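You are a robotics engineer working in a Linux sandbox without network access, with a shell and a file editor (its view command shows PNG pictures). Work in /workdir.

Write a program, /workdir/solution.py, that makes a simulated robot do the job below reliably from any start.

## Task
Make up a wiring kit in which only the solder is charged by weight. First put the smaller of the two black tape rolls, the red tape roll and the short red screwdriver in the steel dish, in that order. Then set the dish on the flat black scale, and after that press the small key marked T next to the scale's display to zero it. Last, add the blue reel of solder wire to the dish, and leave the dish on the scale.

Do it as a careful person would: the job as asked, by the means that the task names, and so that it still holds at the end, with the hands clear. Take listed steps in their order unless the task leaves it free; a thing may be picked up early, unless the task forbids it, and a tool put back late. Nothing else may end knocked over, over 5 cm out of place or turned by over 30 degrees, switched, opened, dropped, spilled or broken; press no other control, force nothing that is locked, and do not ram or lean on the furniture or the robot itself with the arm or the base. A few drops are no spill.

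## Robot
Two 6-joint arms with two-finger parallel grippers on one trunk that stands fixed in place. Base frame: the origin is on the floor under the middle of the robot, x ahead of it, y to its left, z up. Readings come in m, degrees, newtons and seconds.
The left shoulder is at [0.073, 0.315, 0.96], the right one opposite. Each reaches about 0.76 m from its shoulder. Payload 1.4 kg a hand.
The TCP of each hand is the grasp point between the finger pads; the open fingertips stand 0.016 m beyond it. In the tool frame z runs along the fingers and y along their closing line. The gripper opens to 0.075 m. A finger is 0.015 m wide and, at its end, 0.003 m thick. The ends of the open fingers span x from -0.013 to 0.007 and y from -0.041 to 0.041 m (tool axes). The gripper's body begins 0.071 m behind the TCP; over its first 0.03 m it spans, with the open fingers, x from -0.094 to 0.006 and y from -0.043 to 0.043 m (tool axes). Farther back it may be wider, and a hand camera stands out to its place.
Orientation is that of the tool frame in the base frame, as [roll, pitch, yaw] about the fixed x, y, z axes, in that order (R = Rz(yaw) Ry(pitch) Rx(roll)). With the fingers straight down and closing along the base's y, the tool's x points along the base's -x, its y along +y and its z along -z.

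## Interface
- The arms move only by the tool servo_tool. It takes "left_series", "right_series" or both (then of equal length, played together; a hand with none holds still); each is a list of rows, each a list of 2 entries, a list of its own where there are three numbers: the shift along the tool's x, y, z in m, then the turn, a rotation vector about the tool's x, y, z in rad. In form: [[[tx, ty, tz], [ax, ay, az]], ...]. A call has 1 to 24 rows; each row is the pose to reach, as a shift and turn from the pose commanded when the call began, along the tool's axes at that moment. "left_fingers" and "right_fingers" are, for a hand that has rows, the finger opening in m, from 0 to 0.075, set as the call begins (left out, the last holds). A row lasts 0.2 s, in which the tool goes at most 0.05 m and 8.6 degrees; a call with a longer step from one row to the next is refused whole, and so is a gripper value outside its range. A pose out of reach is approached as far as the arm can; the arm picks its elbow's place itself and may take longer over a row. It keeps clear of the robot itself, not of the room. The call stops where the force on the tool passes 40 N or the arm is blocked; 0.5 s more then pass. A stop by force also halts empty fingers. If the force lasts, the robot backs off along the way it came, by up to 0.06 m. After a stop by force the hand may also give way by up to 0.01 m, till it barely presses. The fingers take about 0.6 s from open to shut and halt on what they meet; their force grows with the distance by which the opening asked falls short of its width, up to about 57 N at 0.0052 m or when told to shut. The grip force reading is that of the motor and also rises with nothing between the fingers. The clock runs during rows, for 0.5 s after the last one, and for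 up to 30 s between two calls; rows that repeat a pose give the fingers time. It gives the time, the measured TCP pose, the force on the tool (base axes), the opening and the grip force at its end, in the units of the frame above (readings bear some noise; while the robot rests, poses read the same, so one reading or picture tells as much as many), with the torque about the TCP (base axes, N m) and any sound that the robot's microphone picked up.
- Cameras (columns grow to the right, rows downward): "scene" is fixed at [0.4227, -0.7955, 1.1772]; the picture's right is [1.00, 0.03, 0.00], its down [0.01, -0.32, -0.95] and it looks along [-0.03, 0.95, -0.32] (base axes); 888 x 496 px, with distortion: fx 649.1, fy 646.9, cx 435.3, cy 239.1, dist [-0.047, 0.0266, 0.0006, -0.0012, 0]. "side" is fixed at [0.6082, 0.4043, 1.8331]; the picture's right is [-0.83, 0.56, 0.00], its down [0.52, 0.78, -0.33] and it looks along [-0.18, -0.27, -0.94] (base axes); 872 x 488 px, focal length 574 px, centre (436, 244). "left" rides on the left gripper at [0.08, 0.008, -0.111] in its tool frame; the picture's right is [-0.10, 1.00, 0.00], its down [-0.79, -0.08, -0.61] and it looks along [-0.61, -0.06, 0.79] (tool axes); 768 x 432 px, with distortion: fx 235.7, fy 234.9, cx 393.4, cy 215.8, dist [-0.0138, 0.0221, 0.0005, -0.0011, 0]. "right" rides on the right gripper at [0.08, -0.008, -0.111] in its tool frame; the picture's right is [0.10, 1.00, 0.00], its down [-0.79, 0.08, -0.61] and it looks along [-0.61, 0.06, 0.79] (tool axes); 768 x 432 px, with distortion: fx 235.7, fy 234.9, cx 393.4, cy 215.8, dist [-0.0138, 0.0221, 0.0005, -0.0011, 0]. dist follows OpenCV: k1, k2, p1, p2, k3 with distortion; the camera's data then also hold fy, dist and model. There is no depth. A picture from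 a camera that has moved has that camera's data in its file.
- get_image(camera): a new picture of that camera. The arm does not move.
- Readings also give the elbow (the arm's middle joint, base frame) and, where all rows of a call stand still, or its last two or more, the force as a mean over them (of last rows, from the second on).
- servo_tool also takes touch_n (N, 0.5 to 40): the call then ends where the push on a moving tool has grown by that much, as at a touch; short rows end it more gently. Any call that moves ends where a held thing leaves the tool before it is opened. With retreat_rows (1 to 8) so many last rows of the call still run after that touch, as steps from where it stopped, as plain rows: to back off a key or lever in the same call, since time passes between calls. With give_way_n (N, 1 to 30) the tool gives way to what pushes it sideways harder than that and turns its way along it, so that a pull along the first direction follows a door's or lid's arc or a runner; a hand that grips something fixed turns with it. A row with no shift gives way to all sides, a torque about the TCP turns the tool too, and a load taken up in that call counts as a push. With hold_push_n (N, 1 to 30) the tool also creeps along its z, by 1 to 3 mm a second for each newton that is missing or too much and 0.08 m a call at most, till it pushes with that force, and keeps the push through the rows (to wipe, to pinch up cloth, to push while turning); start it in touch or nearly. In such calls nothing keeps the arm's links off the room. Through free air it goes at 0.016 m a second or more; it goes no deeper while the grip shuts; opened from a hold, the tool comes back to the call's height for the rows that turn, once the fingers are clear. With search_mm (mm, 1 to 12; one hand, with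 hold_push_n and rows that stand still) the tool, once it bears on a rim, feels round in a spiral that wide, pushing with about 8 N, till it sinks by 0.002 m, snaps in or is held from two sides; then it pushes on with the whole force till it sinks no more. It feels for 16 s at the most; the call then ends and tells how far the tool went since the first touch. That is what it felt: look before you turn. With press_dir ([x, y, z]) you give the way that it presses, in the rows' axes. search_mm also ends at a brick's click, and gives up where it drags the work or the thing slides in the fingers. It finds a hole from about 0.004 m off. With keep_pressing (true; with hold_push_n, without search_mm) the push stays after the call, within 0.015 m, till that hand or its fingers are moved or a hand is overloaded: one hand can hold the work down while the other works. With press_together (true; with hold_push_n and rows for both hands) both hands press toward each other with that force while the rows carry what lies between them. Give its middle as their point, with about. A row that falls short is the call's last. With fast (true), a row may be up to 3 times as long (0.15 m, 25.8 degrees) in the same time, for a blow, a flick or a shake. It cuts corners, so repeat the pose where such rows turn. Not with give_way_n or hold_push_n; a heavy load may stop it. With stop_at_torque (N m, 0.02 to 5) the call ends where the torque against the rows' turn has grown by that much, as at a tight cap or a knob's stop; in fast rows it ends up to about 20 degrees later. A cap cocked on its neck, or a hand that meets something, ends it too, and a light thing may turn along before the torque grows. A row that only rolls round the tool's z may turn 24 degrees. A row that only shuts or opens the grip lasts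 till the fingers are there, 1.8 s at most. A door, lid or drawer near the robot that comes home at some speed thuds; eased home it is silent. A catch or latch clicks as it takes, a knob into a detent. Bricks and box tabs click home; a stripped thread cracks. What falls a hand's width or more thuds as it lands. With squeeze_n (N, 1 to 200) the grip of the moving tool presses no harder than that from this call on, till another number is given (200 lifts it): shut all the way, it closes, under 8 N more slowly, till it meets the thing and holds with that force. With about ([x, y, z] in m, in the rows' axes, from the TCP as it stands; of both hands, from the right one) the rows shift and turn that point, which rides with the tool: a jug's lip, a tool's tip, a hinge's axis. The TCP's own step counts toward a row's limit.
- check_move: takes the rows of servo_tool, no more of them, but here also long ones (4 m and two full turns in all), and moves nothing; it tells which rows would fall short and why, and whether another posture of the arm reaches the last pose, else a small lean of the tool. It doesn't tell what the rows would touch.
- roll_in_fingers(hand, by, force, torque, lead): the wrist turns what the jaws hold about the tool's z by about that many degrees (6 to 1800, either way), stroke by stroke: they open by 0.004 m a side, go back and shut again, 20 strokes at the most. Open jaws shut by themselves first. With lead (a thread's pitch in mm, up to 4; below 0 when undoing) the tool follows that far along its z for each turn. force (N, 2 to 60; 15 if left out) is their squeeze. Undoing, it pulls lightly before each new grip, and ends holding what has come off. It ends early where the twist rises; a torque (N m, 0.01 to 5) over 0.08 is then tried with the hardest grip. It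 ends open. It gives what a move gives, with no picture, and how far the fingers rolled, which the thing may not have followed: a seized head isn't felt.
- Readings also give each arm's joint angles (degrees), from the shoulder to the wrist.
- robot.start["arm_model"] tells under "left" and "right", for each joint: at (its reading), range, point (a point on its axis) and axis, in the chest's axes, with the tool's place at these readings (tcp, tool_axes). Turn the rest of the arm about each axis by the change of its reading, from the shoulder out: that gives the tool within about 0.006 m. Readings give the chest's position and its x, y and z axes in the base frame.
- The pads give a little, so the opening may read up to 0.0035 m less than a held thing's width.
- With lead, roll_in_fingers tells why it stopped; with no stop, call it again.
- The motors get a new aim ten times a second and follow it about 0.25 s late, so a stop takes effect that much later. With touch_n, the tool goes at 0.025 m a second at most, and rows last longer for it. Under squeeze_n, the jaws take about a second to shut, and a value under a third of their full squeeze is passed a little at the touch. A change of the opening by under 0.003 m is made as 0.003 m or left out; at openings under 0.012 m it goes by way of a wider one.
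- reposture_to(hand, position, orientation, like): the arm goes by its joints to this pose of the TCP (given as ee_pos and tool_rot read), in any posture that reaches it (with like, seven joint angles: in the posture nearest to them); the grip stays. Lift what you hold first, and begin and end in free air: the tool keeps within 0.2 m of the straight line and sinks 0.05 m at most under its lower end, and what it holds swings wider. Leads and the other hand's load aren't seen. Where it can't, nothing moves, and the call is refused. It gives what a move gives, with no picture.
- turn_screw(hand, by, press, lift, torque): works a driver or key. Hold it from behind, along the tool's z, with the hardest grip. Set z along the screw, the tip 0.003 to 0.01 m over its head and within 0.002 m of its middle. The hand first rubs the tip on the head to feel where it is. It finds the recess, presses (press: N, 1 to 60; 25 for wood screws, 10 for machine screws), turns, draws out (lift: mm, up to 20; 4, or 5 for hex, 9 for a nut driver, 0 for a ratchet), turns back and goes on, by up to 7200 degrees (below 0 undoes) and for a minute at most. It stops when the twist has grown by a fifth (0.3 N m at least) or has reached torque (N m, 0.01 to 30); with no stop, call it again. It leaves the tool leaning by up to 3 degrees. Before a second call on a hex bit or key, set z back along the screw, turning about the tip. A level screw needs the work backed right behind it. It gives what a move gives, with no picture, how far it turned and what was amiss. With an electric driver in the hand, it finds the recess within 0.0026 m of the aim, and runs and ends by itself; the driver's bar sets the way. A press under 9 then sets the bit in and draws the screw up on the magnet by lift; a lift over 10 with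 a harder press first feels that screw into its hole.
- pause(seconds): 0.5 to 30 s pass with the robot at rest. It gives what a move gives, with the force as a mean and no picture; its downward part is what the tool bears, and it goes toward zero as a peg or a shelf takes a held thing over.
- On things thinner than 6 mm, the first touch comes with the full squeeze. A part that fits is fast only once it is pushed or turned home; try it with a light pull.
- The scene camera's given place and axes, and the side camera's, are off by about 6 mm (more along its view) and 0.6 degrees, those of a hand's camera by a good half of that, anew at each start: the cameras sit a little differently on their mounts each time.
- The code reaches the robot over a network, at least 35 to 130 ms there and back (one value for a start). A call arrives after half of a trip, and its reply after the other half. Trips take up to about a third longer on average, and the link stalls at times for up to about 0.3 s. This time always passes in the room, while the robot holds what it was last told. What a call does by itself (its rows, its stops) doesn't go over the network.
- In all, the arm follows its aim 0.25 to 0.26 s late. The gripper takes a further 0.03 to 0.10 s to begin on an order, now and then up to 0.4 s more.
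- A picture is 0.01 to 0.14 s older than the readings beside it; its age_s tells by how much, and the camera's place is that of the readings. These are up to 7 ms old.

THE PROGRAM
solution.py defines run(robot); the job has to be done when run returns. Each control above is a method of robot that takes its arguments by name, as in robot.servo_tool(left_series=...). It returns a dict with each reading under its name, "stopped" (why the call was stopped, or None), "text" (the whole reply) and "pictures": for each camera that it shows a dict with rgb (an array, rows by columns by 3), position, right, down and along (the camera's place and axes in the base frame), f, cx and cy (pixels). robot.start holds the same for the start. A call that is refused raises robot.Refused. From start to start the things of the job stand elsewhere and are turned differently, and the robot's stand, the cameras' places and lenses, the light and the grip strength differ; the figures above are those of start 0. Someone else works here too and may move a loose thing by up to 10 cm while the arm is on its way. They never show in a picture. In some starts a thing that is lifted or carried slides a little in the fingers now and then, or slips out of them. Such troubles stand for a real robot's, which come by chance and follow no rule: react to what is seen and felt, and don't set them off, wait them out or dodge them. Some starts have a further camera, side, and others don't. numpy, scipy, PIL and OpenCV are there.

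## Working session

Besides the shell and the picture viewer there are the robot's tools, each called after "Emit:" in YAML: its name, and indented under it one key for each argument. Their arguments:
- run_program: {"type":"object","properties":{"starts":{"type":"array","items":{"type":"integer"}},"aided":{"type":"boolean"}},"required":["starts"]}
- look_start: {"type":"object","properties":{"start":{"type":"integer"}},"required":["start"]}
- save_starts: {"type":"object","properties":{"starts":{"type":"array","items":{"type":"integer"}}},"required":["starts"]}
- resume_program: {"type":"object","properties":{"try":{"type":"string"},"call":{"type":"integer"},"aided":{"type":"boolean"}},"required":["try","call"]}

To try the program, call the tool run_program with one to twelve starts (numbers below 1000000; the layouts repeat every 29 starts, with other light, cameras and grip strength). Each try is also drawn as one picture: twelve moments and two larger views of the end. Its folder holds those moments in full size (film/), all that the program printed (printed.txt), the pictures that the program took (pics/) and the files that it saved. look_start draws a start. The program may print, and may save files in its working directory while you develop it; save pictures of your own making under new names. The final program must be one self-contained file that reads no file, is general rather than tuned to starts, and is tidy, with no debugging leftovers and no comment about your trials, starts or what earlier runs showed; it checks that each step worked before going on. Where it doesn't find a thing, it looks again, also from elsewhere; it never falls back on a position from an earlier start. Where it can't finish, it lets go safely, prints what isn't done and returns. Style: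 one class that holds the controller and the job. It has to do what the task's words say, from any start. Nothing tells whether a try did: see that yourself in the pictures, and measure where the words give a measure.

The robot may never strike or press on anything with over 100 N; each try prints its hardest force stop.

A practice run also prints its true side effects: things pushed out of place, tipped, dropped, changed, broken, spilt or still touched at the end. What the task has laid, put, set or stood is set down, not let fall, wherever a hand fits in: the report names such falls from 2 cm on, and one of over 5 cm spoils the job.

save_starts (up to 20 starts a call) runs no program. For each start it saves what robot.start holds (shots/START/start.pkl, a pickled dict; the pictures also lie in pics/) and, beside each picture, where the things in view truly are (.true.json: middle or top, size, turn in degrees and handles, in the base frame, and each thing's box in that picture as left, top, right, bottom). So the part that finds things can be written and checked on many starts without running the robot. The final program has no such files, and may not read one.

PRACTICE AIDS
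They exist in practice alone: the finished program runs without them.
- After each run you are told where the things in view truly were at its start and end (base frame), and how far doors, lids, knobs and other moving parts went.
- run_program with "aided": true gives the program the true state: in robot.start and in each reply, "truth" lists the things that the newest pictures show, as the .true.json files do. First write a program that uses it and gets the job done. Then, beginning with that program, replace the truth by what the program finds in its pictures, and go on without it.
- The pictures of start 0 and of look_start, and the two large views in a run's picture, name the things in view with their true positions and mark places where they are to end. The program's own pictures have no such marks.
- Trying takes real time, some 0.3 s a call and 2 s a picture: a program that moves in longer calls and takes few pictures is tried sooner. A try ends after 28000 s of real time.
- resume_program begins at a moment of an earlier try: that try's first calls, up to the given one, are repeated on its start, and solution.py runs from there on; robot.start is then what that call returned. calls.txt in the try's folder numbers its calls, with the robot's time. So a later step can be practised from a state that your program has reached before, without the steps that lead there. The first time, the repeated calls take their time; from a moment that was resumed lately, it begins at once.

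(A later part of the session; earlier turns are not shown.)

```bash
cd /workdir; cat src/b_camera.py src/c_things.py
```

```text
# ----------------------------------------------------------------- cameras

def camera_pose(shot):
    axes = np.transpose([shot["right"], shot["down"], shot["along"]])
    return make_pose(Rotation.from_matrix(axes).as_matrix(), shot["position"])


def project(view, points):
    """Pixels of points of the base frame; far outside the picture for points behind the camera."""
    local = np.float32(view.pose[:3, :3].T @ (points.reshape(-1, 3) - view.pose[:3, 3]).T)
    x, y = np.clip(local[:2] / np.maximum(local[2], 1e-4), -3, 3)
    k1, k2, p1, p2, k3 = view.dist.tolist()
    (fx, _, cx), (_, fy, cy), _ = view.lens.tolist()
    r2 = x * x + y * y
    radial = 1 + r2 * (k1 + r2 * (k2 + r2 * k3)) + 2 * (p2 * x + p1 * y)
    return np.stack([fx * (x * radial + p2 * r2) + cx, fy * (y * radial + p1 * r2) + cy], -1).reshape(points.shape[:-1] + (2,))


def sight_lines(view, pixels):
    """Unit rays through the pixels, in the camera's axes."""
    flat = cv2.undistortPointsIter(np.array(pixels, float).reshape(-1, 1, 2), view.lens, view.dist,
                                   None, None, (cv2.TERM_CRITERIA_COUNT, 20, 0))[:, 0]
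    return unit(np.c_[flat, np.ones(len(flat))])


def sample(image, pixels):
    """The image's values at a two-dimensional array of pixels; 0 outside it."""
    return cv2.remap(image, pixels, None, cv2.INTER_LINEAR)


def plane_grid(low, high, step, height):
    """Points of a level plane; x grows along the rows and y along the columns."""
    x, y = np.meshgrid(np.arange(low[0], high[0], step), np.arange(low[1], high[1], step))
    return np.stack([x, y, np.full_like(x, height)], -1)


def gripper_parts(gap):
    """Corners of the convex parts of the gripper, in the tool frame."""
    parts = [lattice([-0.094, FINGER_BACK], [-0.05, 0.05], [-0.064, -0.095]), lattice([-0.075, 0], [-0.034, 0.034], [-0.08, -0.16])]
    for side in (-1, 1):
        sections = [lattice([far, FINGER_BACK], side * (gap / 2 + np.array([0, thick])), [z]) for z, far, thick in FINGER]
        parts += [np.concatenate(pair) for pair in zip(sections, sections[1:])]
    return parts


def clear_part(view, mount, parts):
    """Mask of the pixels that these convex parts, which ride with the tool, do not hide."""
    mask = np.ones(view.rgb.shape[:2], np.float32)
    for part in parts:
        corners = project(Record(pose=mount, lens=view.lens, dist=view.dist), part)
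        cv2.fillConvexPoly(mask, cv2.convexHull(np.int32(corners.round())), 0)
    return cv2.erode(mask, np.ones((5, 5)))


def find_fingertips(views):
    """Rays to the tips of the open fingers, which are what stays dark in all pictures of one hand."""
    view, tips = views[0], []
    for expected in project(Record(pose=view.mount, lens=view.lens, dist=view.dist), FINGERTIPS):
        left, top = expected.astype(int) - 22
        patch = np.percentile([each.rgb[top:top + 45, left:left + 45].max(2) for each in views], 80, axis=0)
        patch = cv2.resize(patch, None, fx=4, fy=4, interpolation=cv2.INTER_CUBIC)
        dark = patch < (np.percentile(patch, 3) + np.median(patch)) / 2
        labels = ndimage.label(dark)[0]
        rows, columns = np.nonzero(labels == np.bincount(labels[-1][dark[-1]], minlength=2).argmax())
        end = rows <= rows.min() + 4
        tips.append([left + (columns[end].mean() - 1.5) / 4, top + (rows[end].mean() - 1.5) / 4])
    return sight_lines(view, tips)


def find_features(view, height):
    """SIFT features of the picture as seen from straight above, so that all views can be compared."""
    centre = view.pose[:3, 3]
    above = centre[2] - height
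    step = 0.7 * above / view.lens[0, 0]
    grid = plane_grid(centre - 1.9 * above - 0.05, centre + 1.9 * above + 0.05, 10 * step, height)
    seen = grid[sample(view.clear, project(view, grid)) > 0]
    grid = plane_grid(seen.min(0), seen.max(0) + step, step, height)
    pixels = project(view, grid)
    plan = sample(cv2.cvtColor(view.rgb, cv2.COLOR_RGB2GRAY), pixels)
    usable = cv2.erode(sample(view.clear, pixels), np.ones((9, 9)))
    keys, looks = cv2.SIFT_create(2000, contrastThreshold=0.015).detectAndCompute(plan, np.uint8(usable > 0.99))
    if not keys:
        return Record(places=np.zeros((0, 3)), rays=np.zeros((0, 3)), looks=np.zeros((0, 128)))
    places = grid[0, 0] + np.array([[*np.subtract(key.pt, 0.25), 0] for key in keys]) * step
    return Record(places=places, rays=sight_lines(view, project(view, places)),
                  looks=np.sqrt(looks / looks.sum(1, keepdims=True)))


def match_features(one, other):
    """Index pairs of features that look alike and fit one motion of the camera."""
    none = np.zeros((0, 2), int)
    if min(len(one.places), len(other.places)) < 15:
        return none
    likeness = one.looks @ other.looks.T
    likeness[cdist(one.places, other.places) > 0.12] = 0
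    first, second = np.arange(len(likeness)), likeness.argmax(1)
    best, mutual = likeness.max(1), likeness.argmax(0)[second] == first
    likeness[first, second] = 0
    pairs = np.c_[first, second][mutual & (1 - best < 0.64 * (1 - likeness.max(1)))]
    if len(pairs) < 15:
        return none
    flat = [rays[:, :2] / rays[:, 2:] for rays in (one.rays[pairs[:, 0]], other.rays[pairs[:, 1]])]
    fits = cv2.findEssentialMat(*flat, np.eye(3), cv2.USAC_MAGSAC, 0.999, 0.005)[1]
    return pairs[fits.ravel() > 0] if fits is not None and fits.sum() >= 15 else none


def link_features(features):
    """For every feature, numbered through all pictures: its picture and its landmark (-1: none)."""
    starts = np.cumsum([0] + [len(found.places) for found in features])
    links = np.concatenate([match_features(features[i], features[j]) + [starts[i], starts[j]]
                            for i in range(len(features)) for j in range(i)])
    graph = sparse.coo_matrix((np.ones(len(links)), links.T), shape=(starts[-1], starts[-1]))
    group = sparse.csgraph.connected_components(graph, directed=False)[1]
    picture = np.repeat(np.arange(len(features)), np.diff(starts))
    sightings = np.bincount(group)
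    sound = (sightings > 1) & (sightings == np.bincount(np.unique(np.c_[group, picture], axis=0)[:, 0]))
    return picture, np.where(sound, np.cumsum(sound) - 1, -1)[group]


def ray_misfit(poses, rays, points):
    """Angles between rays and their points, in units of the pixel noise, with their slopes for camera and point."""
    offsets = points - poses[..., :3, 3]
    towards, seen = unit(offsets), (poses[..., :3, :3] @ rays[..., None])[..., 0]
    by_point = (np.eye(3) - towards[:, :, None] * towards[:, None, :]) / norm(offsets, axis=1)[:, None, None]
    by_camera = np.concatenate([-by_point, skew(seen)], 2)
    return (towards - seen) / RAY_NOISE, by_camera / RAY_NOISE, by_point / RAY_NOISE


def block_matrix(blocks, columns, count):
    """Sparse matrix with one block in each block row."""
    rows, height, width = blocks.shape
    return sparse.bsr_matrix((blocks, columns, np.arange(rows + 1)), shape=(rows * height, count * width)).tocsr()


def slopes(function, at):
    value = function(at)
    return value, np.transpose([(function(at + step) - value) / 1e-6 for step in 1e-6 * np.eye(len(at))])


# ------------------------------------------------------------------ things

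def ring(radius, count=24, depth=0.0):
    return radius * direction(np.arange(count) * 360 / count) - depth * UP


def patch(xs, ys):
    return lattice(xs, ys, [0])


def drum(radius, height):
    return np.concatenate([ring(share * radius, 40, depth) for share in (0.3, 0.7, 1) for depth in np.linspace(0, height, 5)])


def box_edge(half_x, half_y, corner, grow):
    """Points along the straight sides of a rectangle, moved outward by grow."""
    along = np.linspace(-1, 1, 5)
    return np.r_[patch(along * (half_x - corner), [-half_y - grow, half_y + grow]),
                 patch([-half_x - grow, half_x + grow], along * (half_y - corner))]


def handle_side(side, grow):
    """Points along one side of the screwdriver's handle, moved outward by grow."""
    along, radius = np.array(HANDLE).T
    return np.c_[along, side * (radius + grow), 0 * along]


def cue(channel, absent, present, at, against=None):
    """Evidence for a thing: a channel's value at its points, or the contrast with other points."""
    return Record(channel=channel, middle=(absent + present) / 2, half=(present - absent) / 2, count=len(at),
                  points=at if against is None else np.r_[at, against])


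# A thing's origin is the middle of its top face; for the screwdriver, the thickest place of its handle's axis,
# with x toward the blade; for the scale, the middle of its display, with x toward the key.
HANDLE = [(-0.013, 0.0105), (-0.006, 0.013), (0.002, 0.0135), (0.010, 0.012), (0.018, 0.0095), (0.028, 0.0075),
          (0.038, 0.0085)]                      # places along the screwdriver and its radius there
SHANK = [(0.048, 0.003), (0.056, 0.003), (0.064, 0.003), (0.072, 0.003)]
BUTT, FERRULE = -0.019, 0.044
SCALE_MIDDLE, SCALE_HALF = np.array([0.0, 0.0857, 0.0]), np.array([0.085, 0.11])
KEY = np.array([0.055, 0.0, 0.003])
DISH_RIM, DISH_FLOOR, DISH_DEPTH = 0.0745, 0.063, 0.028     # two radii, and from the rim down to the floor
DISH_FLARE = 20
ROLL_SIDES = {"black tape": 50, "red tape": -55}            # degrees round the dish from its far side
THINGS = {
    "black tape": Record(radius=0.023, height=0.019, weight=0.2, turns=1, solid=drum(0.023, 0.019), cues=[
        cue("light", 0.0, 0.2, ring(0.0176, 16), ring(0.021, 16)), cue("light", 0.0, 0.15, ring(0.0176), ring(0.0143)),
        cue("light", 0.8, 0.5, ring(0.021, 12)), cue("red", 0.4, 0.2, ring(0.021, 12))]),
    "red tape": Record(radius=0.0285, height=0.016, weight=0.2, turns=1, solid=drum(0.0285, 0.016), cues=[
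        cue("red", 0.2, 0.5, ring(0.0235, 12)), cue("red", 0.0, 0.45, ring(0.0265), ring(0.0305)),
        cue("red", 0.0, 0.45, ring(0.0215), ring(0.0172)), cue("red", 0.45, 0.25, ring(0.007, 6))]),
    "screwdriver": Record(radius=0.0135, height=0.0135, weight=0.4, turns=24, solid=np.concatenate(
        [ring(radius, 12)[:, [2, 0, 1]] + [along, 0, 0] for along, radius in HANDLE + SHANK]), cues=[
        cue("red", 0.2, 0.5, ring(0.007, 8)),
        cue("red", 0.2, 0.5, patch([0.02, 0.028, 0.036], [-0.003, 0.003])),
        cue("red", 0.2, 0.5, patch([-0.006, 0, 0.006], [-0.009])), cue("red", 0.2, 0.5, patch([-0.006, 0, 0.006], [0.009])),
        cue("red", 0.0, 0.55, handle_side(1, -0.002), handle_side(1, 0.003)),
        cue("red", 0.0, 0.55, handle_side(-1, -0.002), handle_side(-1, 0.003)),
        cue("red", 0.0, 0.55, patch([BUTT + 0.003], [-0.003, 0.003]), patch([BUTT - 0.008], [-0.003, 0.003])),
        cue("red", 0.0, 0.55, patch([FERRULE - 0.003], [-0.003, 0.003]), patch([FERRULE + 0.007], [-0.003, 0.003]))]),
    "reel": Record(radius=0.026, height=0.028, weight=1.1, turns=1, solid=drum(0.026, 0.028), cues=[
        cue("blue", 0.05, 0.25, ring(0.0215, 12)), cue("blue", 0.0, 0.3, ring(0.019), ring(0.015)),
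        cue("blue", 0.0, 0.3, ring(0.0245), ring(0.028)), cue("light", 0.6, 0.9, ring(0.0135, 8))]),
    "dish": Record(radius=DISH_RIM, height=0.043, weight=3.9, turns=1, solid=np.concatenate(
        [ring(DISH_RIM + share * (DISH_FLOOR - DISH_RIM), 120, share * DISH_DEPTH) for share in np.linspace(0, 1, 8)]), cues=[
        cue("edge", 0.0, 0.08, ring(DISH_RIM)), cue("across", 0.0, 0.2, ring(DISH_RIM - 0.002, 48), ring(DISH_RIM + 0.002, 48)),
        cue("edge", 0.0, 0.05, ring(DISH_RIM, 48), ring(DISH_RIM + 0.005, 48)),
        cue("edge", 0.0, 0.08, ring(DISH_FLOOR, 36, DISH_DEPTH)), cue("colour", 0.4, 0.2, ring(0.07, 16, 0.005))]),
    "scale": Record(radius=0.0, height=0.018, turns=36, solid=SCALE_MIDDLE + patch(
        *[np.linspace(-half, half, 40) for half in SCALE_HALF]), cues=[
        cue("green", 0.0, 0.04, patch([-0.008, 0.008], [-0.008, 0.008])),
        cue("light", 0.0, 0.5, box_edge(0.03, 0.012, 0.003, -0.0012), box_edge(0.03, 0.012, 0.003, 0.0012)),
        cue("light", 0.0, 0.3, box_edge(0.03, 0.012, 0.005, -0.003), box_edge(0.03, 0.012, 0.005, 0.006)),
        cue("light", 0.8, 0.5, patch([-0.06, -0.045, 0.04, 0.07], [0.02, 0.035])),
        cue("light", 0.0, 0.25, patch([-0.003, 0, 0.003], [0.0035]) + KEY, patch([-0.003, 0, 0.003], [0.012]) + KEY)]),
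}


SCALE_OUTLINE = [cue("light", 0.0, 0.25, SCALE_MIDDLE + box_edge(*SCALE_HALF, 0.02, 0.005),
                     SCALE_MIDDLE + box_edge(*SCALE_HALF, 0.02, -0.005))]
KIT = ["black tape", "red tape", "screwdriver"]


def add_channels(view, bench):
    """Colour channels of a picture, balanced on the brightest part of the bench."""
    pixels = project(view, plane_grid(*WORKSPACE, 0.005, bench))
    colours = sample(view.rgb, pixels)[sample(view.clear, pixels) > 0.99].astype(np.float32)
    view.white = np.maximum(np.median(colours[colours.min(1) >= np.percentile(colours.min(1), 85)], axis=0), 120)
    tone = view.rgb / view.white
    red, green, blue = cv2.split(tone)
    most, least, light = tone.max(2), tone.min(2), np.sqrt(tone.mean(2))
    view.channels = {"light": light, "across": light,
                     "edge": np.hypot(cv2.Sobel(light, -1, 1, 0), cv2.Sobel(light, -1, 0, 1)) / 8,
                     "red": (red - green - 0.7 * np.abs(green - blue)) / (red + 0.12),
                     "blue": (blue - red) / (blue + 0.12), "colour": (most - least) / (most + 0.25),
                     "green": (green - (red + blue) / 2) / (green + 0.12) * (least > 0.6 * most)}


def view_worth(offsets):
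    """How much a camera at these offsets from a thing tells about it: the nearer and steeper, the more."""
    distance = norm(offsets, axis=-1)
    return np.clip(offsets[..., 2] / distance - 0.3, 0, 1) * np.minimum(0.3 / distance, 1.5) ** 2


def likeness(cues, poses, views):
    """From 0 to 1: how well all the cues are met at each pose, over the views that show it."""
    met, seen = np.zeros((2, len(cues), len(poses)))
    for view in views:
        worth = view_worth(view.pose[:3, 3] - poses[:, :3, 3])
        near = np.flatnonzero(worth > 0.1)
        for index, each in enumerate(cues if len(near) else []):
            pixels = project(view, transform(poses[near], each.points))
            value, clear = sample(view.channels[each.channel], pixels), sample(view.clear, pixels) > 0.99
            if len(each.points) > each.count:
                value, clear = value[:, :each.count] - value[:, each.count:], clear[:, :each.count] & clear[:, each.count:]
            value = np.abs(value) if each.channel == "across" else value
            met[index, near] += worth[near] * (clear * (0.5 + 0.5 * np.tanh((value - each.middle) / each.half))).mean(1)
            seen[index, near] += worth[near] * clear.mean(1)
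    return np.exp(np.log((met + 0.01) / (seen + 0.08)).mean(0))


def refine(cues, pose, views, reach):
    """Climb to the best pose nearby; reach is the first step for each part of a shift and turn."""
    random = np.random.default_rng(0)
    for shrink in (1, 1, 0.6, 0.6, 0.4, 0.25, 0.15, 0.1):
        poses = np.r_[[pose], nudged(pose, shrink * random.uniform(-1, 1, (100, 6)) * reach)]
        scores = likeness(cues, poses, views)
        pose = poses[scores.argmax()]
    return pose, scores.max()


def region(low, high, heights):
    """The places to try in a search of a rectangle."""
    return lattice(np.arange(low[0], high[0], 0.003), np.arange(low[1], high[1], 0.003), heights)


def search(thing, views, places, z_reach=0.0):
    """The best pose for a thing at or near these places, and its likeness there."""
    def scored(cues, poses):
        return np.concatenate([likeness(cues, part, views) for part in np.array_split(poses, len(poses) // 5000 + 1)])

    places = places[np.argsort(-scored(thing.cues[:1], level_pose(places)))[:max(300, len(places) // 80)]]
    poses = level_pose(places[:, None], np.arange(thing.turns) * 360 / thing.turns).reshape(-1, 4, 4)
    scores, found = scored(thing.cues, poses), []
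    for _ in range(3):
        best = poses[scores.argmax()]
        found.append(refine(thing.cues, best, views, [0.002, 0.002, z_reach, 0, 0, 0.09 * (thing.turns > 1)]))
        scores[norm(difference(poses, best) * [1, 1, 1, 0, 0, 0.02], axis=1) < 0.014] = 0
    return max(found, key=lambda candidate: candidate[1])


def shows_zero(scale, views):
    """Whether the writing on the display is as narrow as "0 g", in the view that shows the display best."""
    fits = [refine(THINGS["scale"].cues, scale, [view], [0.002, 0.002, 0, 0, 0, 0.03]) for view in views]
    best = np.argmax([score for _, score in fits])
    face = plane_grid((-0.026, -0.008), (0.026, 0.008), 0.0005, 0)
    light = sample(views[best].channels["light"], project(views[best], transform(fits[best][0], face)))
    inked = (light < (np.percentile(light, 2) + np.percentile(light, 75)) / 2).mean(0) > 0.1
    return np.abs(face[0, inked, 0]).max(initial=0) < 0.019


# ----------------------------------------------------------------- clutter

def clutter_votes(view):
    """For each pixel, a little above 0 where something stands in the way and down to -1 where the bench is bare."""
    tone = view.rgb / view.white
    pale = np.clip((tone.min(2) - 0.4) / 0.2, 0, 1) * np.clip((tone.min(2) / (tone.max(2) + 1e-3) - 0.6) / 0.15, 0, 1)
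    small = cv2.resize(view.rgb, None, fx=0.25, fy=0.25, interpolation=cv2.INTER_AREA)
    ground = cv2.resize(cv2.medianBlur(small, 27), view.rgb.shape[1::-1]) / view.white
    even = np.clip(2 - np.abs(np.sqrt(tone) - np.sqrt(ground)).max(2) / 0.1, 0, 1)
    bare = np.float32(np.maximum(pale, even * np.where(ground.max(2) > 0.4, 1, 0.35)))
    bare = cv2.dilate(cv2.erode(bare, np.ones((5, 5))), np.ones((3, 3)))
    return (0.2 - 1.2 * bare) * view.clear


def find_clutter(views, bench):
    """Points that fill whatever stands on the bench: the space through which no picture shows it bare."""
    cells = np.float32(plane_grid(*WORKSPACE, 0.004, bench) + np.arange(0.004, 0.16, 0.005)[:, None, None, None] * UP)
    rows = cells.reshape(-1, cells.shape[2], 3)
    filled = sum(sample(clutter_votes(view), project(view, rows)) for view in views).reshape(cells.shape[:3]) > 0.7
    labels = ndimage.label(filled, np.ones((3, 3, 3)))[0]
    standing = np.isin(labels, labels[:6]) & (np.bincount(labels.ravel())[labels] > 20) & filled
    return cells[np.logical_or.accumulate(standing[::-1])[::-1]]


def fence_behind(scale, outward):
    """Points for a wall beyond the scale's far, outer edges; a pale wall does not show in the clutter."""
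    middle = transform(scale, SCALE_MIDDLE[None])[0]
    offsets = lattice(np.arange(0.02, 0.22, 0.01), outward * np.arange(0.05, 0.22, 0.01), np.arange(0, 0.24, 0.01))
    return middle + offsets[(np.abs(offsets @ scale[:3, :2]) > SCALE_HALF + 0.005).any(1)]


def gripper_outline(gap):
    """Points on the fingers, the body and the camera, in the tool frame."""
    parts = [lattice(np.linspace(-0.094, FINGER_BACK, 6), np.linspace(-0.05, 0.05, 6), [-0.064]),
             lattice([-0.08, -0.044, -0.005], [-0.036, 0, 0.036], [-0.1, -0.14, -0.18]),
             lattice([0.066, 0.083, 0.103], [-0.025, 0, 0.025], [-0.098, -0.117, -0.136]), lattice([0.025, 0.045], [0], [-0.12])]
    ends, fars, thicks = np.array(FINGER[::-1]).T
    for z in (0.016, 0.009, 0.002, -0.006, -0.015, -0.025, -0.036, -0.047):
        outer = gap / 2 + np.interp(z, ends, thicks)
        parts.append(lattice(np.linspace(np.interp(z, ends, fars), FINGER_BACK, 3), [-outer, outer], [z]))
    return np.concatenate(parts)


def crowding(poses, outline, obstacles, bench, margin):
    """For each pose of the tool, how far the points of its outline come within the margin of anything."""
    points = transform(poses, outline)
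    distance = np.minimum(obstacles.query(points, distance_upper_bound=margin)[0], points[..., 2] - bench + 0.006)
    return (np.maximum(1 - distance / margin, 0) ** 3).sum(-1)
```

```bash
cd /workdir; cat src/f_motion.py src/g_plan.py
```

```text
class WiringKit:
    """The controller and the job."""

    def __init__(self, robot):
        self.robot, self.reply = robot, robot.start
        chest = make_pose(np.transpose(self.reply["chest axes"]), self.reply["chest position"])
        self.arms = {}
        for hand in SIDES:
            arm = self.arms[hand] = read_arm(self.reply["arm_model"][hand], chest)
            arm.command = self.reading(hand)
            arm.mount = np.linalg.inv(arm.command) @ camera_pose(self.reply["pictures"][hand])
            arm.errors, arm.residual = np.zeros(18), np.zeros(6)
        self.bench, self.clutter, self.landmarks = NOMINAL_BENCH, None, None
        self.poses, self.held, self.zeroed = {}, None, False
        self.outward, self.active = None, None

    # ---------------------------------------------------------------- motion

    def reading(self, hand):
        rotation = Rotation.from_euler("xyz", self.reply[hand + "_tool_rot"], degrees=True)
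        return make_pose(rotation.as_matrix(), self.reply[hand + "_ee_pos"])

    def angles(self, hand):
        return np.radians(self.reply[hand + "_joint angles"])[JOINTS]

    def gap(self, hand):
        return self.reply[hand + "_finger_gap"]

    def tool(self, hand):
        """Where the tool truly is."""
        arm = self.arms[hand]
        return nudged(true_tool(arm, self.angles(hand), self.reading(hand), arm.errors), arm.residual)

    def holds(self, hand):
        return self.held is not None and self.held.hand == hand

    def command_for(self, hand, poses):
        """What the arm must be told so that the tool, with what it holds, truly comes to these poses."""
        arm = self.arms[hand]
        poses = nudged(poses, -arm.residual)
        angles = inverse(arm, poses)[0]
        errors = joint_errors(arm, angles, arm.errors) + (load_sag(arm, angles, self.held) if self.holds(hand) else 0)
        return forward(arm, angles - errors)[0] @ np.linalg.inv(forward(arm, angles)[0]) @ poses

    def servo(self, hand, commands, speed, **options):
        """Lead the commanded pose through these poses, easing in and out."""
        arm, self.active = self.arms[hand], hand
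        corners = np.concatenate([[arm.command], commands])
        legs = difference(corners[1:], corners[:-1])
        marks = np.r_[0, np.cumsum(np.maximum(norm(legs[:, :3], axis=1), 0.35 * norm(legs[:, 3:], axis=1)) + 1e-9)]
        count = int(1.25 * marks[-1] / (0.2 * speed)) + 1
        time = np.arange(1, count + 1) / count
        place = np.interp(marks[-1] * (time - 0.25 * np.sin(2 * np.pi * time) / (2 * np.pi)), marks, range(len(marks)))
        leg = np.minimum(place.astype(int), len(legs) - 1)
        rows = nudged(corners[leg], legs[leg] * (place - leg)[:, None])
        for batch in np.array_split(rows, -(-count // 24)):
            steps = difference(batch, arm.command).reshape(-1, 2, 3) @ arm.command[:3, :3]
            self.reply = self.robot.servo_tool(**{hand + "_series": steps.tolist()}, **options)
            arm.command = self.reading(hand) if self.reply["stopped"] or "out of reach" in self.reply["text"] else batch[-1]
            if self.reply["stopped"]:
                raise RuntimeError(f"the {hand} arm was stopped: {self.reply['stopped']}")

    def fingers(self, hand, opening):
        self.servo(hand, [self.arms[hand].command], 0.1, **{hand + "_fingers": float(np.clip(opening, 0, OPEN))})

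    def settle(self, hand, goal, tolerance=0.0015):
        """Make up for the soft joints till the tool is at the goal or bears lightly on something. Returns the rest."""
        arm = self.arms[hand]
        for _ in range(7):
            error = difference(goal, self.tool(hand))
            lag = difference(arm.command, self.command_for(hand, self.tool(hand)))[:3]
            if np.abs(error * [1, 1, 1, 0.06, 0.06, 0.06]).max() < tolerance or lag @ unit(error[:3]) > 0.02:
                break
            self.servo(hand, [nudged(arm.command, error)], 0.05)
        return difference(goal, self.tool(hand))[:3]

    def arc(self, hand, start, end):
        """Poses on the way from start to end when all joints turn evenly, which never leads out of reach."""
        first, last = inverse(self.arms[hand], np.array([start, end]))[0]
        return forward(self.arms[hand], np.linspace(first, last, 13)[1:])[0]

    def swing(self, hand, place):
        """Go to one of the fixed places above the clutter."""
        path = self.arc(hand, self.tool(hand), tool_pose(place[:3], *place[3:]))
        self.servo(hand, self.command_for(hand, path), 0.18)

    def park(self, hand):
        self.swing(hand, PARKED[hand])

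    # ----------------------------------------------------------- calibration

    def picture(self, hand):
        """A picture from the hand's camera, with its pose as far as it is known."""
        arm = self.arms[hand]
        shot = self.robot.get_image(camera=hand)["pictures"][hand]
        lens = np.array([[shot["f"], 0, shot["cx"]], [0, shot.get("fy", shot["f"]), shot["cy"]], [0, 0, 1]])
        view = Record(hand=hand, rgb=np.asarray(shot["rgb"], np.uint8), lens=lens, mount=arm.mount,
                      dist=np.array(shot.get("dist", [0] * 5), float), angles=self.angles(hand),
                      reading=camera_pose(shot) @ np.linalg.inv(arm.mount))
        view.pose = true_camera(arm, view, arm.errors)
        view.clear = clear_part(view, nudged(arm.mount, arm.errors[12:]), gripper_parts(self.gap(hand)) + self.load(hand))
        arm.view = view
        return view

    def survey(self, variant):
        """Picture the bench from both hands; each variant does so from other places."""
        views = []
        self.park("right")
        for hand, arm in self.arms.items():
            for place in SURVEY[hand]:
                self.swing(hand, place + variant * np.array([-0.025, 0, 0, 15, 0, 0]))
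                views.append(self.picture(hand))
            self.park(hand)
            arm.tips = find_fingertips([view for view in views if view.hand == hand])
        return views

    def model_misfit(self, views, errors):
        """How badly these arm errors explain the cameras' poses and the fingertips, in units of the spreads."""
        misfits, extras = [], []
        for (hand, arm), own in zip(self.arms.items(), errors.reshape(2, -1)):
            mine = [view for view in views if view.hand == hand]
            stack = Record(mount=arm.mount, angles=np.array([view.angles for view in mine]),
                           reading=np.array([view.reading for view in mine]))
            misfits.append(difference(np.array([view.pose for view in mine]), true_camera(arm, stack, own)) / POSE_SPREAD)
            extras += [own / ERROR_SPREAD, ray_misfit(nudged(arm.mount, own[12:]), arm.tips, FINGERTIPS)[0] / 1.5]
        return np.concatenate([part.ravel() for part in misfits + extras])

    def calibrate(self, views):
        """Fit the cameras' poses, the landmarks that they share and the errors of both arms together."""
        features = [find_features(view, self.bench) for view in views]
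        picture, landmark = link_features(features)
        used = landmark >= 0
        picture, landmark = picture[used], landmark[used]
        rays, places, looks = (np.concatenate([getattr(found, key) for found in features])[used]
                               for key in ("rays", "places", "looks"))
        count, size = landmark.max() + 1, 6 * len(views)
        points, errors = np.zeros((count, 3)), np.zeros(36)
        points[landmark] = places
        for turn in range(36):
            poses = np.array([view.pose for view in views])
            misfit, by_camera, by_point = ray_misfit(poses[picture], rays, points[landmark])
            weight = (1 + (norm(misfit, axis=1) / max(1.4, 40 * 0.8 ** turn)) ** 2)[:, None, None] ** -0.5
            by_camera, by_point, weighted = by_camera * weight, by_point * weight, (misfit * weight[:, 0]).ravel()
            firmness = np.tile((10 + 1e5 * 0.6 ** turn) * np.eye(3), (count, 1, 1))
            np.add.at(firmness, landmark, np.swapaxes(by_point, 1, 2) @ by_point)
            give = block_matrix(np.linalg.inv(firmness), np.arange(count), count)
            by_camera = block_matrix(by_camera, picture, len(views) + 6)
            by_point = block_matrix(by_point, landmark, count)
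            coupling, pull = by_camera.T @ by_point, by_point.T @ weighted
            model, by_error = slopes(lambda trial: self.model_misfit(views, trial), errors)
            by_model = np.c_[np.eye(len(model), size) / np.tile(POSE_SPREAD, len(views)), by_error]
            normal = (by_camera.T @ by_camera - coupling @ give @ coupling.T).toarray() + by_model.T @ by_model
            step = -np.linalg.solve(normal, by_camera.T @ weighted - coupling @ (give @ pull) + by_model.T @ model)
            points -= (give @ (pull + coupling.T @ step)).reshape(-1, 3)
            errors += step[size:]
            for view, pose in zip(views, nudged(poses, step[:size].reshape(-1, 6))):
                view.pose = pose
        for arm, own in zip(self.arms.values(), errors.reshape(2, -1)):
            arm.errors = own
        for view in views:
            view.clear = clear_part(view, nudged(view.mount, self.arms[view.hand].errors[12:]), gripper_parts(OPEN))
        fits = norm(misfit, axis=1) < 2.5
        fits &= np.bincount(landmark[fits], minlength=count)[landmark] >= 3
        self.landmarks = Record(points=points[landmark[fits]], looks=looks[fits])

    def look(self, hand):
        """A picture whose pose is fixed by the landmarks in it; this also corrects the arm's model here."""
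        arm, view = self.arms[hand], self.picture(hand)
        expected = view.pose
        found, marks = find_features(view, self.bench), self.landmarks
        towards = unit(marks.points - expected[:3, 3]) @ expected[:3, :3]
        likeness = (found.looks @ marks.looks.T) * (found.rays @ towards.T > np.cos(0.06))
        alike = likeness.max(1) > 0.9
        rays, points = found.rays[alike], marks.points[likeness.argmax(1)[alike]]
        for turn in range(15):
            misfit, by_camera, _ = ray_misfit(view.pose, rays, points)
            weight = 0.5 / (1 + (norm(misfit, axis=1) / max(2.5, 20 * 0.75 ** turn)) ** 2)[:, None, None]
            rows = np.r_[(by_camera * weight).reshape(-1, 6), np.diag(0.5 / POSE_SPREAD)]
            misfits = np.r_[(misfit * weight[:, 0]).ravel(), difference(view.pose, expected) * 0.5 / POSE_SPREAD]
            view.pose = nudged(view.pose, -np.linalg.lstsq(rows, misfits, rcond=None)[0])
        to_tool = np.linalg.inv(nudged(arm.mount, arm.errors[12:]))
        arm.residual = difference(view.pose @ to_tool, expected @ to_tool)
        view.support = int((norm(misfit, axis=1) < 3).sum())
        add_channels(view, self.bench)
        return view

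    # -------------------------------------------------------------- planning

    def contents(self):
        """The things that lie in the dish."""
        loose = [name for name in KIT + ["reel"] if not self.held or self.held.name != name]
        return [name for name in loose if norm((self.poses[name] - self.poses["dish"])[:2, 3]) < DISH_RIM - 0.01]

    def dish_on_scale(self):
        middle = (np.linalg.inv(self.poses["scale"]) @ self.poses["dish"])[:3, 3] - SCALE_MIDDLE
        return (np.abs(middle[:2]) < 0.035).all()

    def load(self, hand):
        """A list with the points of what this hand holds, in the tool frame."""
        return [transform(self.held.pose, THINGS[self.held.name].solid)] if self.holds(hand) else []

    def outline(self, hand, gap):
        return np.concatenate([gripper_outline(gap)] + [points[::7] for points in self.load(hand)])

    def obstacles(self, *ignored):
        """The clutter and the things of the job, as far as they are at rest."""
        if self.held:
            ignored += (self.held.name, *(self.contents() if self.held.name == "dish" else []))
        solids = [transform(pose, THINGS[name].solid) for name, pose in self.poses.items() if name not in ignored]
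        fence = fence_behind(self.poses["scale"], self.outward)
        return KDTree(np.concatenate([self.clutter, fence] + solids), compact_nodes=False, balanced_tree=False)

    def strain(self, hand, poses):
        """A cost for poses near the joints' limits or with the elbow nearly straight; it soars out of reach."""
        angles, margin = inverse(self.arms[hand], poses)
        stretch = np.maximum(50 - np.degrees(angles[..., 2]), 0) / 10
        return stretch ** 2 + np.maximum(1 - margin / 12, 0) ** 2 * 3 + np.maximum(3 - margin, 0) * 5

    def goal_costs(self, hand, goals, gap, *ignored):
        """How awkward each goal is for the hand to come down to."""
        routes = shifted(goals[:, None], np.outer([0, HOVER], UP))
        costs = self.strain(hand, routes).max(1)
        near = costs < costs.min() + 30
        costs[near] += crowding(goals[near], self.outline(hand, gap), self.obstacles(*ignored), self.bench, 0.018)
        return np.where(near, costs, np.inf)

    def travel(self, hand, goal):
        """Go to the goal by a way that is no higher than it must be to clear everything."""
        arm, start = self.arms[hand], self.tool(hand)
        shares = np.r_[0, 0, 0, np.linspace(0, 1, 13), 1, 1, 1]
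        raised = np.r_[0.25, 0.5, 0.75, np.ones(13), 2 / 3, 1 / 3, 0]
        if self.holds(hand) and self.held.name == "dish":
            line = blend(start, goal, shares[:, None])
        else:
            line = np.r_[[start], self.arc(hand, start, goal)][np.int32(np.round(12 * shares))]
        line[-4:] = goal
        lowest = min(start[2, 3], goal[2, 3])
        rise, pull = lattice(np.arange(0, 0.15, 0.015), [0, 0.03, 0.07]).T[:, :, None, None]
        inward = unit((arm.points[0] - line[:, :3, 3]) * [1, 1, 0])
        paths = shifted(line, raised[:, None] * (np.maximum(lowest + rise - line[:, 2:3, 3], 0) * UP + pull * inward))
        costs = self.strain(hand, paths).max(1) + 15 * (rise + pull).ravel()
        costs += crowding(paths, self.outline(hand, self.gap(hand)), self.obstacles(), self.bench, 0.035).sum(1) / 4
        self.servo(hand, self.command_for(hand, paths[costs.argmin()]), 0.08 if self.holds(hand) else 0.15)

    def viewpoint(self, hand, target, radius, earlier):
        """A free pose from which the hand's camera sees the target well, from another side than the earlier views."""
        arm, tool = self.arms[hand], self.tool(hand)
        spread = np.linspace(-0.14, 0.14, 8)
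        places = lattice(target[0] + spread, target[1] + spread, self.bench + np.array([0.14, 0.18]))[:, None]
        turns = bearing(target - arm.points[0]) + np.arange(-90, 91, 30)
        if self.holds(hand):
            turns = level_pose([0, 0, 0], turns - bearing(tool[:3, 1]) + 90) @ tool
        else:
            turns = tool_pose([0, 0, 0], *lattice(turns, [0, 15, 30], [-25, 0, 25]).T)
        poses = make_pose(turns[:, :3, :3], places).reshape(-1, 4, 4)
        camera = Record(pose=arm.mount, lens=arm.view.lens, dist=arm.view.dist, rgb=arm.view.rgb)
        clear = clear_part(camera, arm.mount, gripper_parts(self.gap(hand)) + self.load(hand))
        seen = sample(clear, project(camera, transform(np.linalg.inv(poses), target + ring(radius + 0.01, 12)))).mean(1)
        offsets = (poses @ arm.mount)[:, :3, 3] - target
        costs = -4 * seen ** 3 * np.sqrt(view_worth(offsets))
        costs += 0.3 * norm(difference(poses, tool) * [3, 3, 3, 1, 1, 1], axis=1)
        for view in earlier:
            costs += 8 * np.maximum(0.55 - norm(unit(offsets) - unit(view.pose[:3, 3] - target), axis=1), 0)
        best = np.argsort(costs)[:1200]
        poses, obstacles = poses[best], self.obstacles()
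        costs = costs[best] + self.strain(hand, poses)
        costs += crowding(poses, self.outline(hand, self.gap(hand)), obstacles, self.bench, 0.04)
        sight = target + offsets[best, None] * np.linspace(0.3, 0.8, 12)[:, None]
        costs += 2 * np.isfinite(obstacles.query(sight, distance_upper_bound=0.012)[0]).any(1)
        return poses[costs.argmin()]

    def nearest_hand(self, point):
        return min(SIDES, key=lambda hand: norm(self.arms[hand].points[0] - point))

    def plan_grasp(self, name):
        """Hand, pose and opening to take a thing from its sides, with the fingertips just over what it lies on."""
        thing, pose = THINGS[name], self.poses[name]
        hand, opening = self.nearest_hand(self.poses["dish"][:3, 3]), min(2 * thing.radius + 0.02, OPEN)
        if thing.turns == 1:
            angles = lattice(np.arange(0, 360, 10), np.arange(0, 45, 8), [0])
        else:
            angles = lattice(bearing(pose[:3, 0]) + np.array([-5, 0, 5, 180]), np.arange(0, 58, 3), np.arange(-12, 13, 6))
        turns = tool_pose([0, 0, 0], *angles.T)
        tips = transform(turns, lattice([FINGER[0][1], FINGER_BACK], [0], [FINGER[0][0]]) - PAD)[..., 2].min(1)
        middle = pose[:3, 3] + (0.004 * pose[:3, 0] if thing.turns > 1 else 0)
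        grasps = shifted(turns, middle + np.outer(0.004 - thing.height - tips, UP) - turns[:, :3, :3] @ PAD)
        costs = self.goal_costs(hand, grasps, opening, name) + (angles[:, 1] / 30) ** 2 + (angles[:, 2] / 12) ** 2
        return hand, grasps[costs.argmin()], opening

    def pinches(self, dish):
        """Poses with the dish's wall between the fingers: a row for each place on the rim, a column for each grip."""
        around, side, lean = np.moveaxis(lattice(np.arange(0, 360, 15), [-1, 1], np.arange(0, 31, 10)).reshape(24, -1, 3), -1, 0)
        wall = ((DISH_RIM + DISH_FLOOR) / 2 - 0.003) * direction(around) - DISH_DEPTH / 2 * UP
        turns = tool_pose([0, 0, 0], around + 90 * side, lean, -DISH_FLARE * side)
        return dish @ shifted(turns, wall - turns[..., :3, :3] @ PAD)

    def plan_pinch(self):
        """Hand, pose and opening to take the dish by its wall such that it can be set on the scale as well."""
        opening, plans = 0.024, []
        here, there = self.pinches(self.poses["dish"]), self.pinches(self.seats_on_scale()[0, 0])
        for hand in SIDES:
            take, leave = (self.goal_costs(hand, poses.reshape(-1, 4, 4), opening, "dish").reshape(poses.shape[:2])
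                           + self.strain(hand, shifted(poses, 0.08 * UP)) / 3 for poses in (here, there))
            costs = take + leave.min(0)
            plans.append((costs.min(), hand, here.reshape(-1, 4, 4)[costs.argmin()], opening))
        return min(plans, key=lambda plan: plan[0])[1:]

    def seats_on_scale(self):
        """Poses for the dish on the scale, a little away from display and key: a row for each spot, a column for each turn."""
        spots = SCALE_MIDDLE + patch([0, -0.012], [0.015, 0.005, 0.025]) + THINGS["dish"].height * UP
        seats = level_pose(transform(self.poses["scale"], spots)[:, None], np.arange(0, 360, 10))
        return seats @ make_pose(self.poses["dish"][:3, :3], [0, 0, 0])

    def seats_in_dish(self, name):
        """Poses for a thing in the dish: the rolls side by side at its far wall, the screwdriver on them, the reel beside."""
        thing, dish = THINGS[name], self.poses["dish"]
        black, red = self.poses["black tape"][:3, 3], self.poses["red tape"][:3, 3]
        if name == "screwdriver":
            turns = bearing(black - red) + np.array([0, -8, 8])
            return np.r_[level_pose(red + 0.009 * UP, turns), level_pose(black + 0.009 * UP, turns + 180)]
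        spots = patch(*[np.arange(-0.04, 0.041, 0.001)] * 2)
        room = DISH_FLOOR - norm(spots, axis=1)
        spots = transform(dish, spots + (thing.height - DISH_DEPTH) * UP)
        for other in self.contents():
            solid = transform(self.poses[other], THINGS[other].solid)
            room = np.minimum(room, cdist(spots[:, :2], solid[:, :2]).min(1))
        if name in ROLL_SIDES:
            wish = direction(bearing(dish[:3, 3]) + self.outward * ROLL_SIDES[name])
            room = np.minimum(room, thing.radius + 0.003) + 0.2 * spots @ wish
        elif room.max() < thing.radius - 0.004 and norm(self.poses["screwdriver"][:3, 3] - red) > 0.025:
            return level_pose(red + thing.height * UP, np.arange(0, 360, 10))
        return level_pose(spots[room.argmax()], np.arange(0, 360, 10))

    def plan_release(self, seats, *ignored):
        """Hand, pose and opening to leave the held thing at one of these poses."""
        hand = self.held.hand
        goals, opening = seats.reshape(-1, 4, 4) @ np.linalg.inv(self.held.pose), self.gap(hand) + 0.012
        costs = self.goal_costs(hand, goals, opening, *ignored) + 0.5 * norm(difference(goals, self.tool(hand))[:, 3:], axis=1)
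        return hand, goals[costs.argmin()], opening

    def plan_press(self):
        """Hand, pose and opening to set the shut fingers' tips on the key."""
        key = transform(self.poses["scale"], KEY[None])[0]
        hand, angles = self.nearest_hand(key), lattice(np.arange(0, 360, 15), [0, 8, 16, 24], [-16, -8, 0, 8, 16])
        turns = tool_pose([0, 0, 0], *angles.T)
        goals = shifted(turns, key - turns[:, :3, :3] @ [0.001, 0, FINGER[0][0]])
        costs = self.goal_costs(hand, goals, 0, "scale") + (norm(angles[:, 1:], axis=1) / 15) ** 2
        costs += crowding(goals, gripper_outline(0), self.obstacles("scale"), 0, 0.04) / 4
        return hand, goals[costs.argmin()], 0
```

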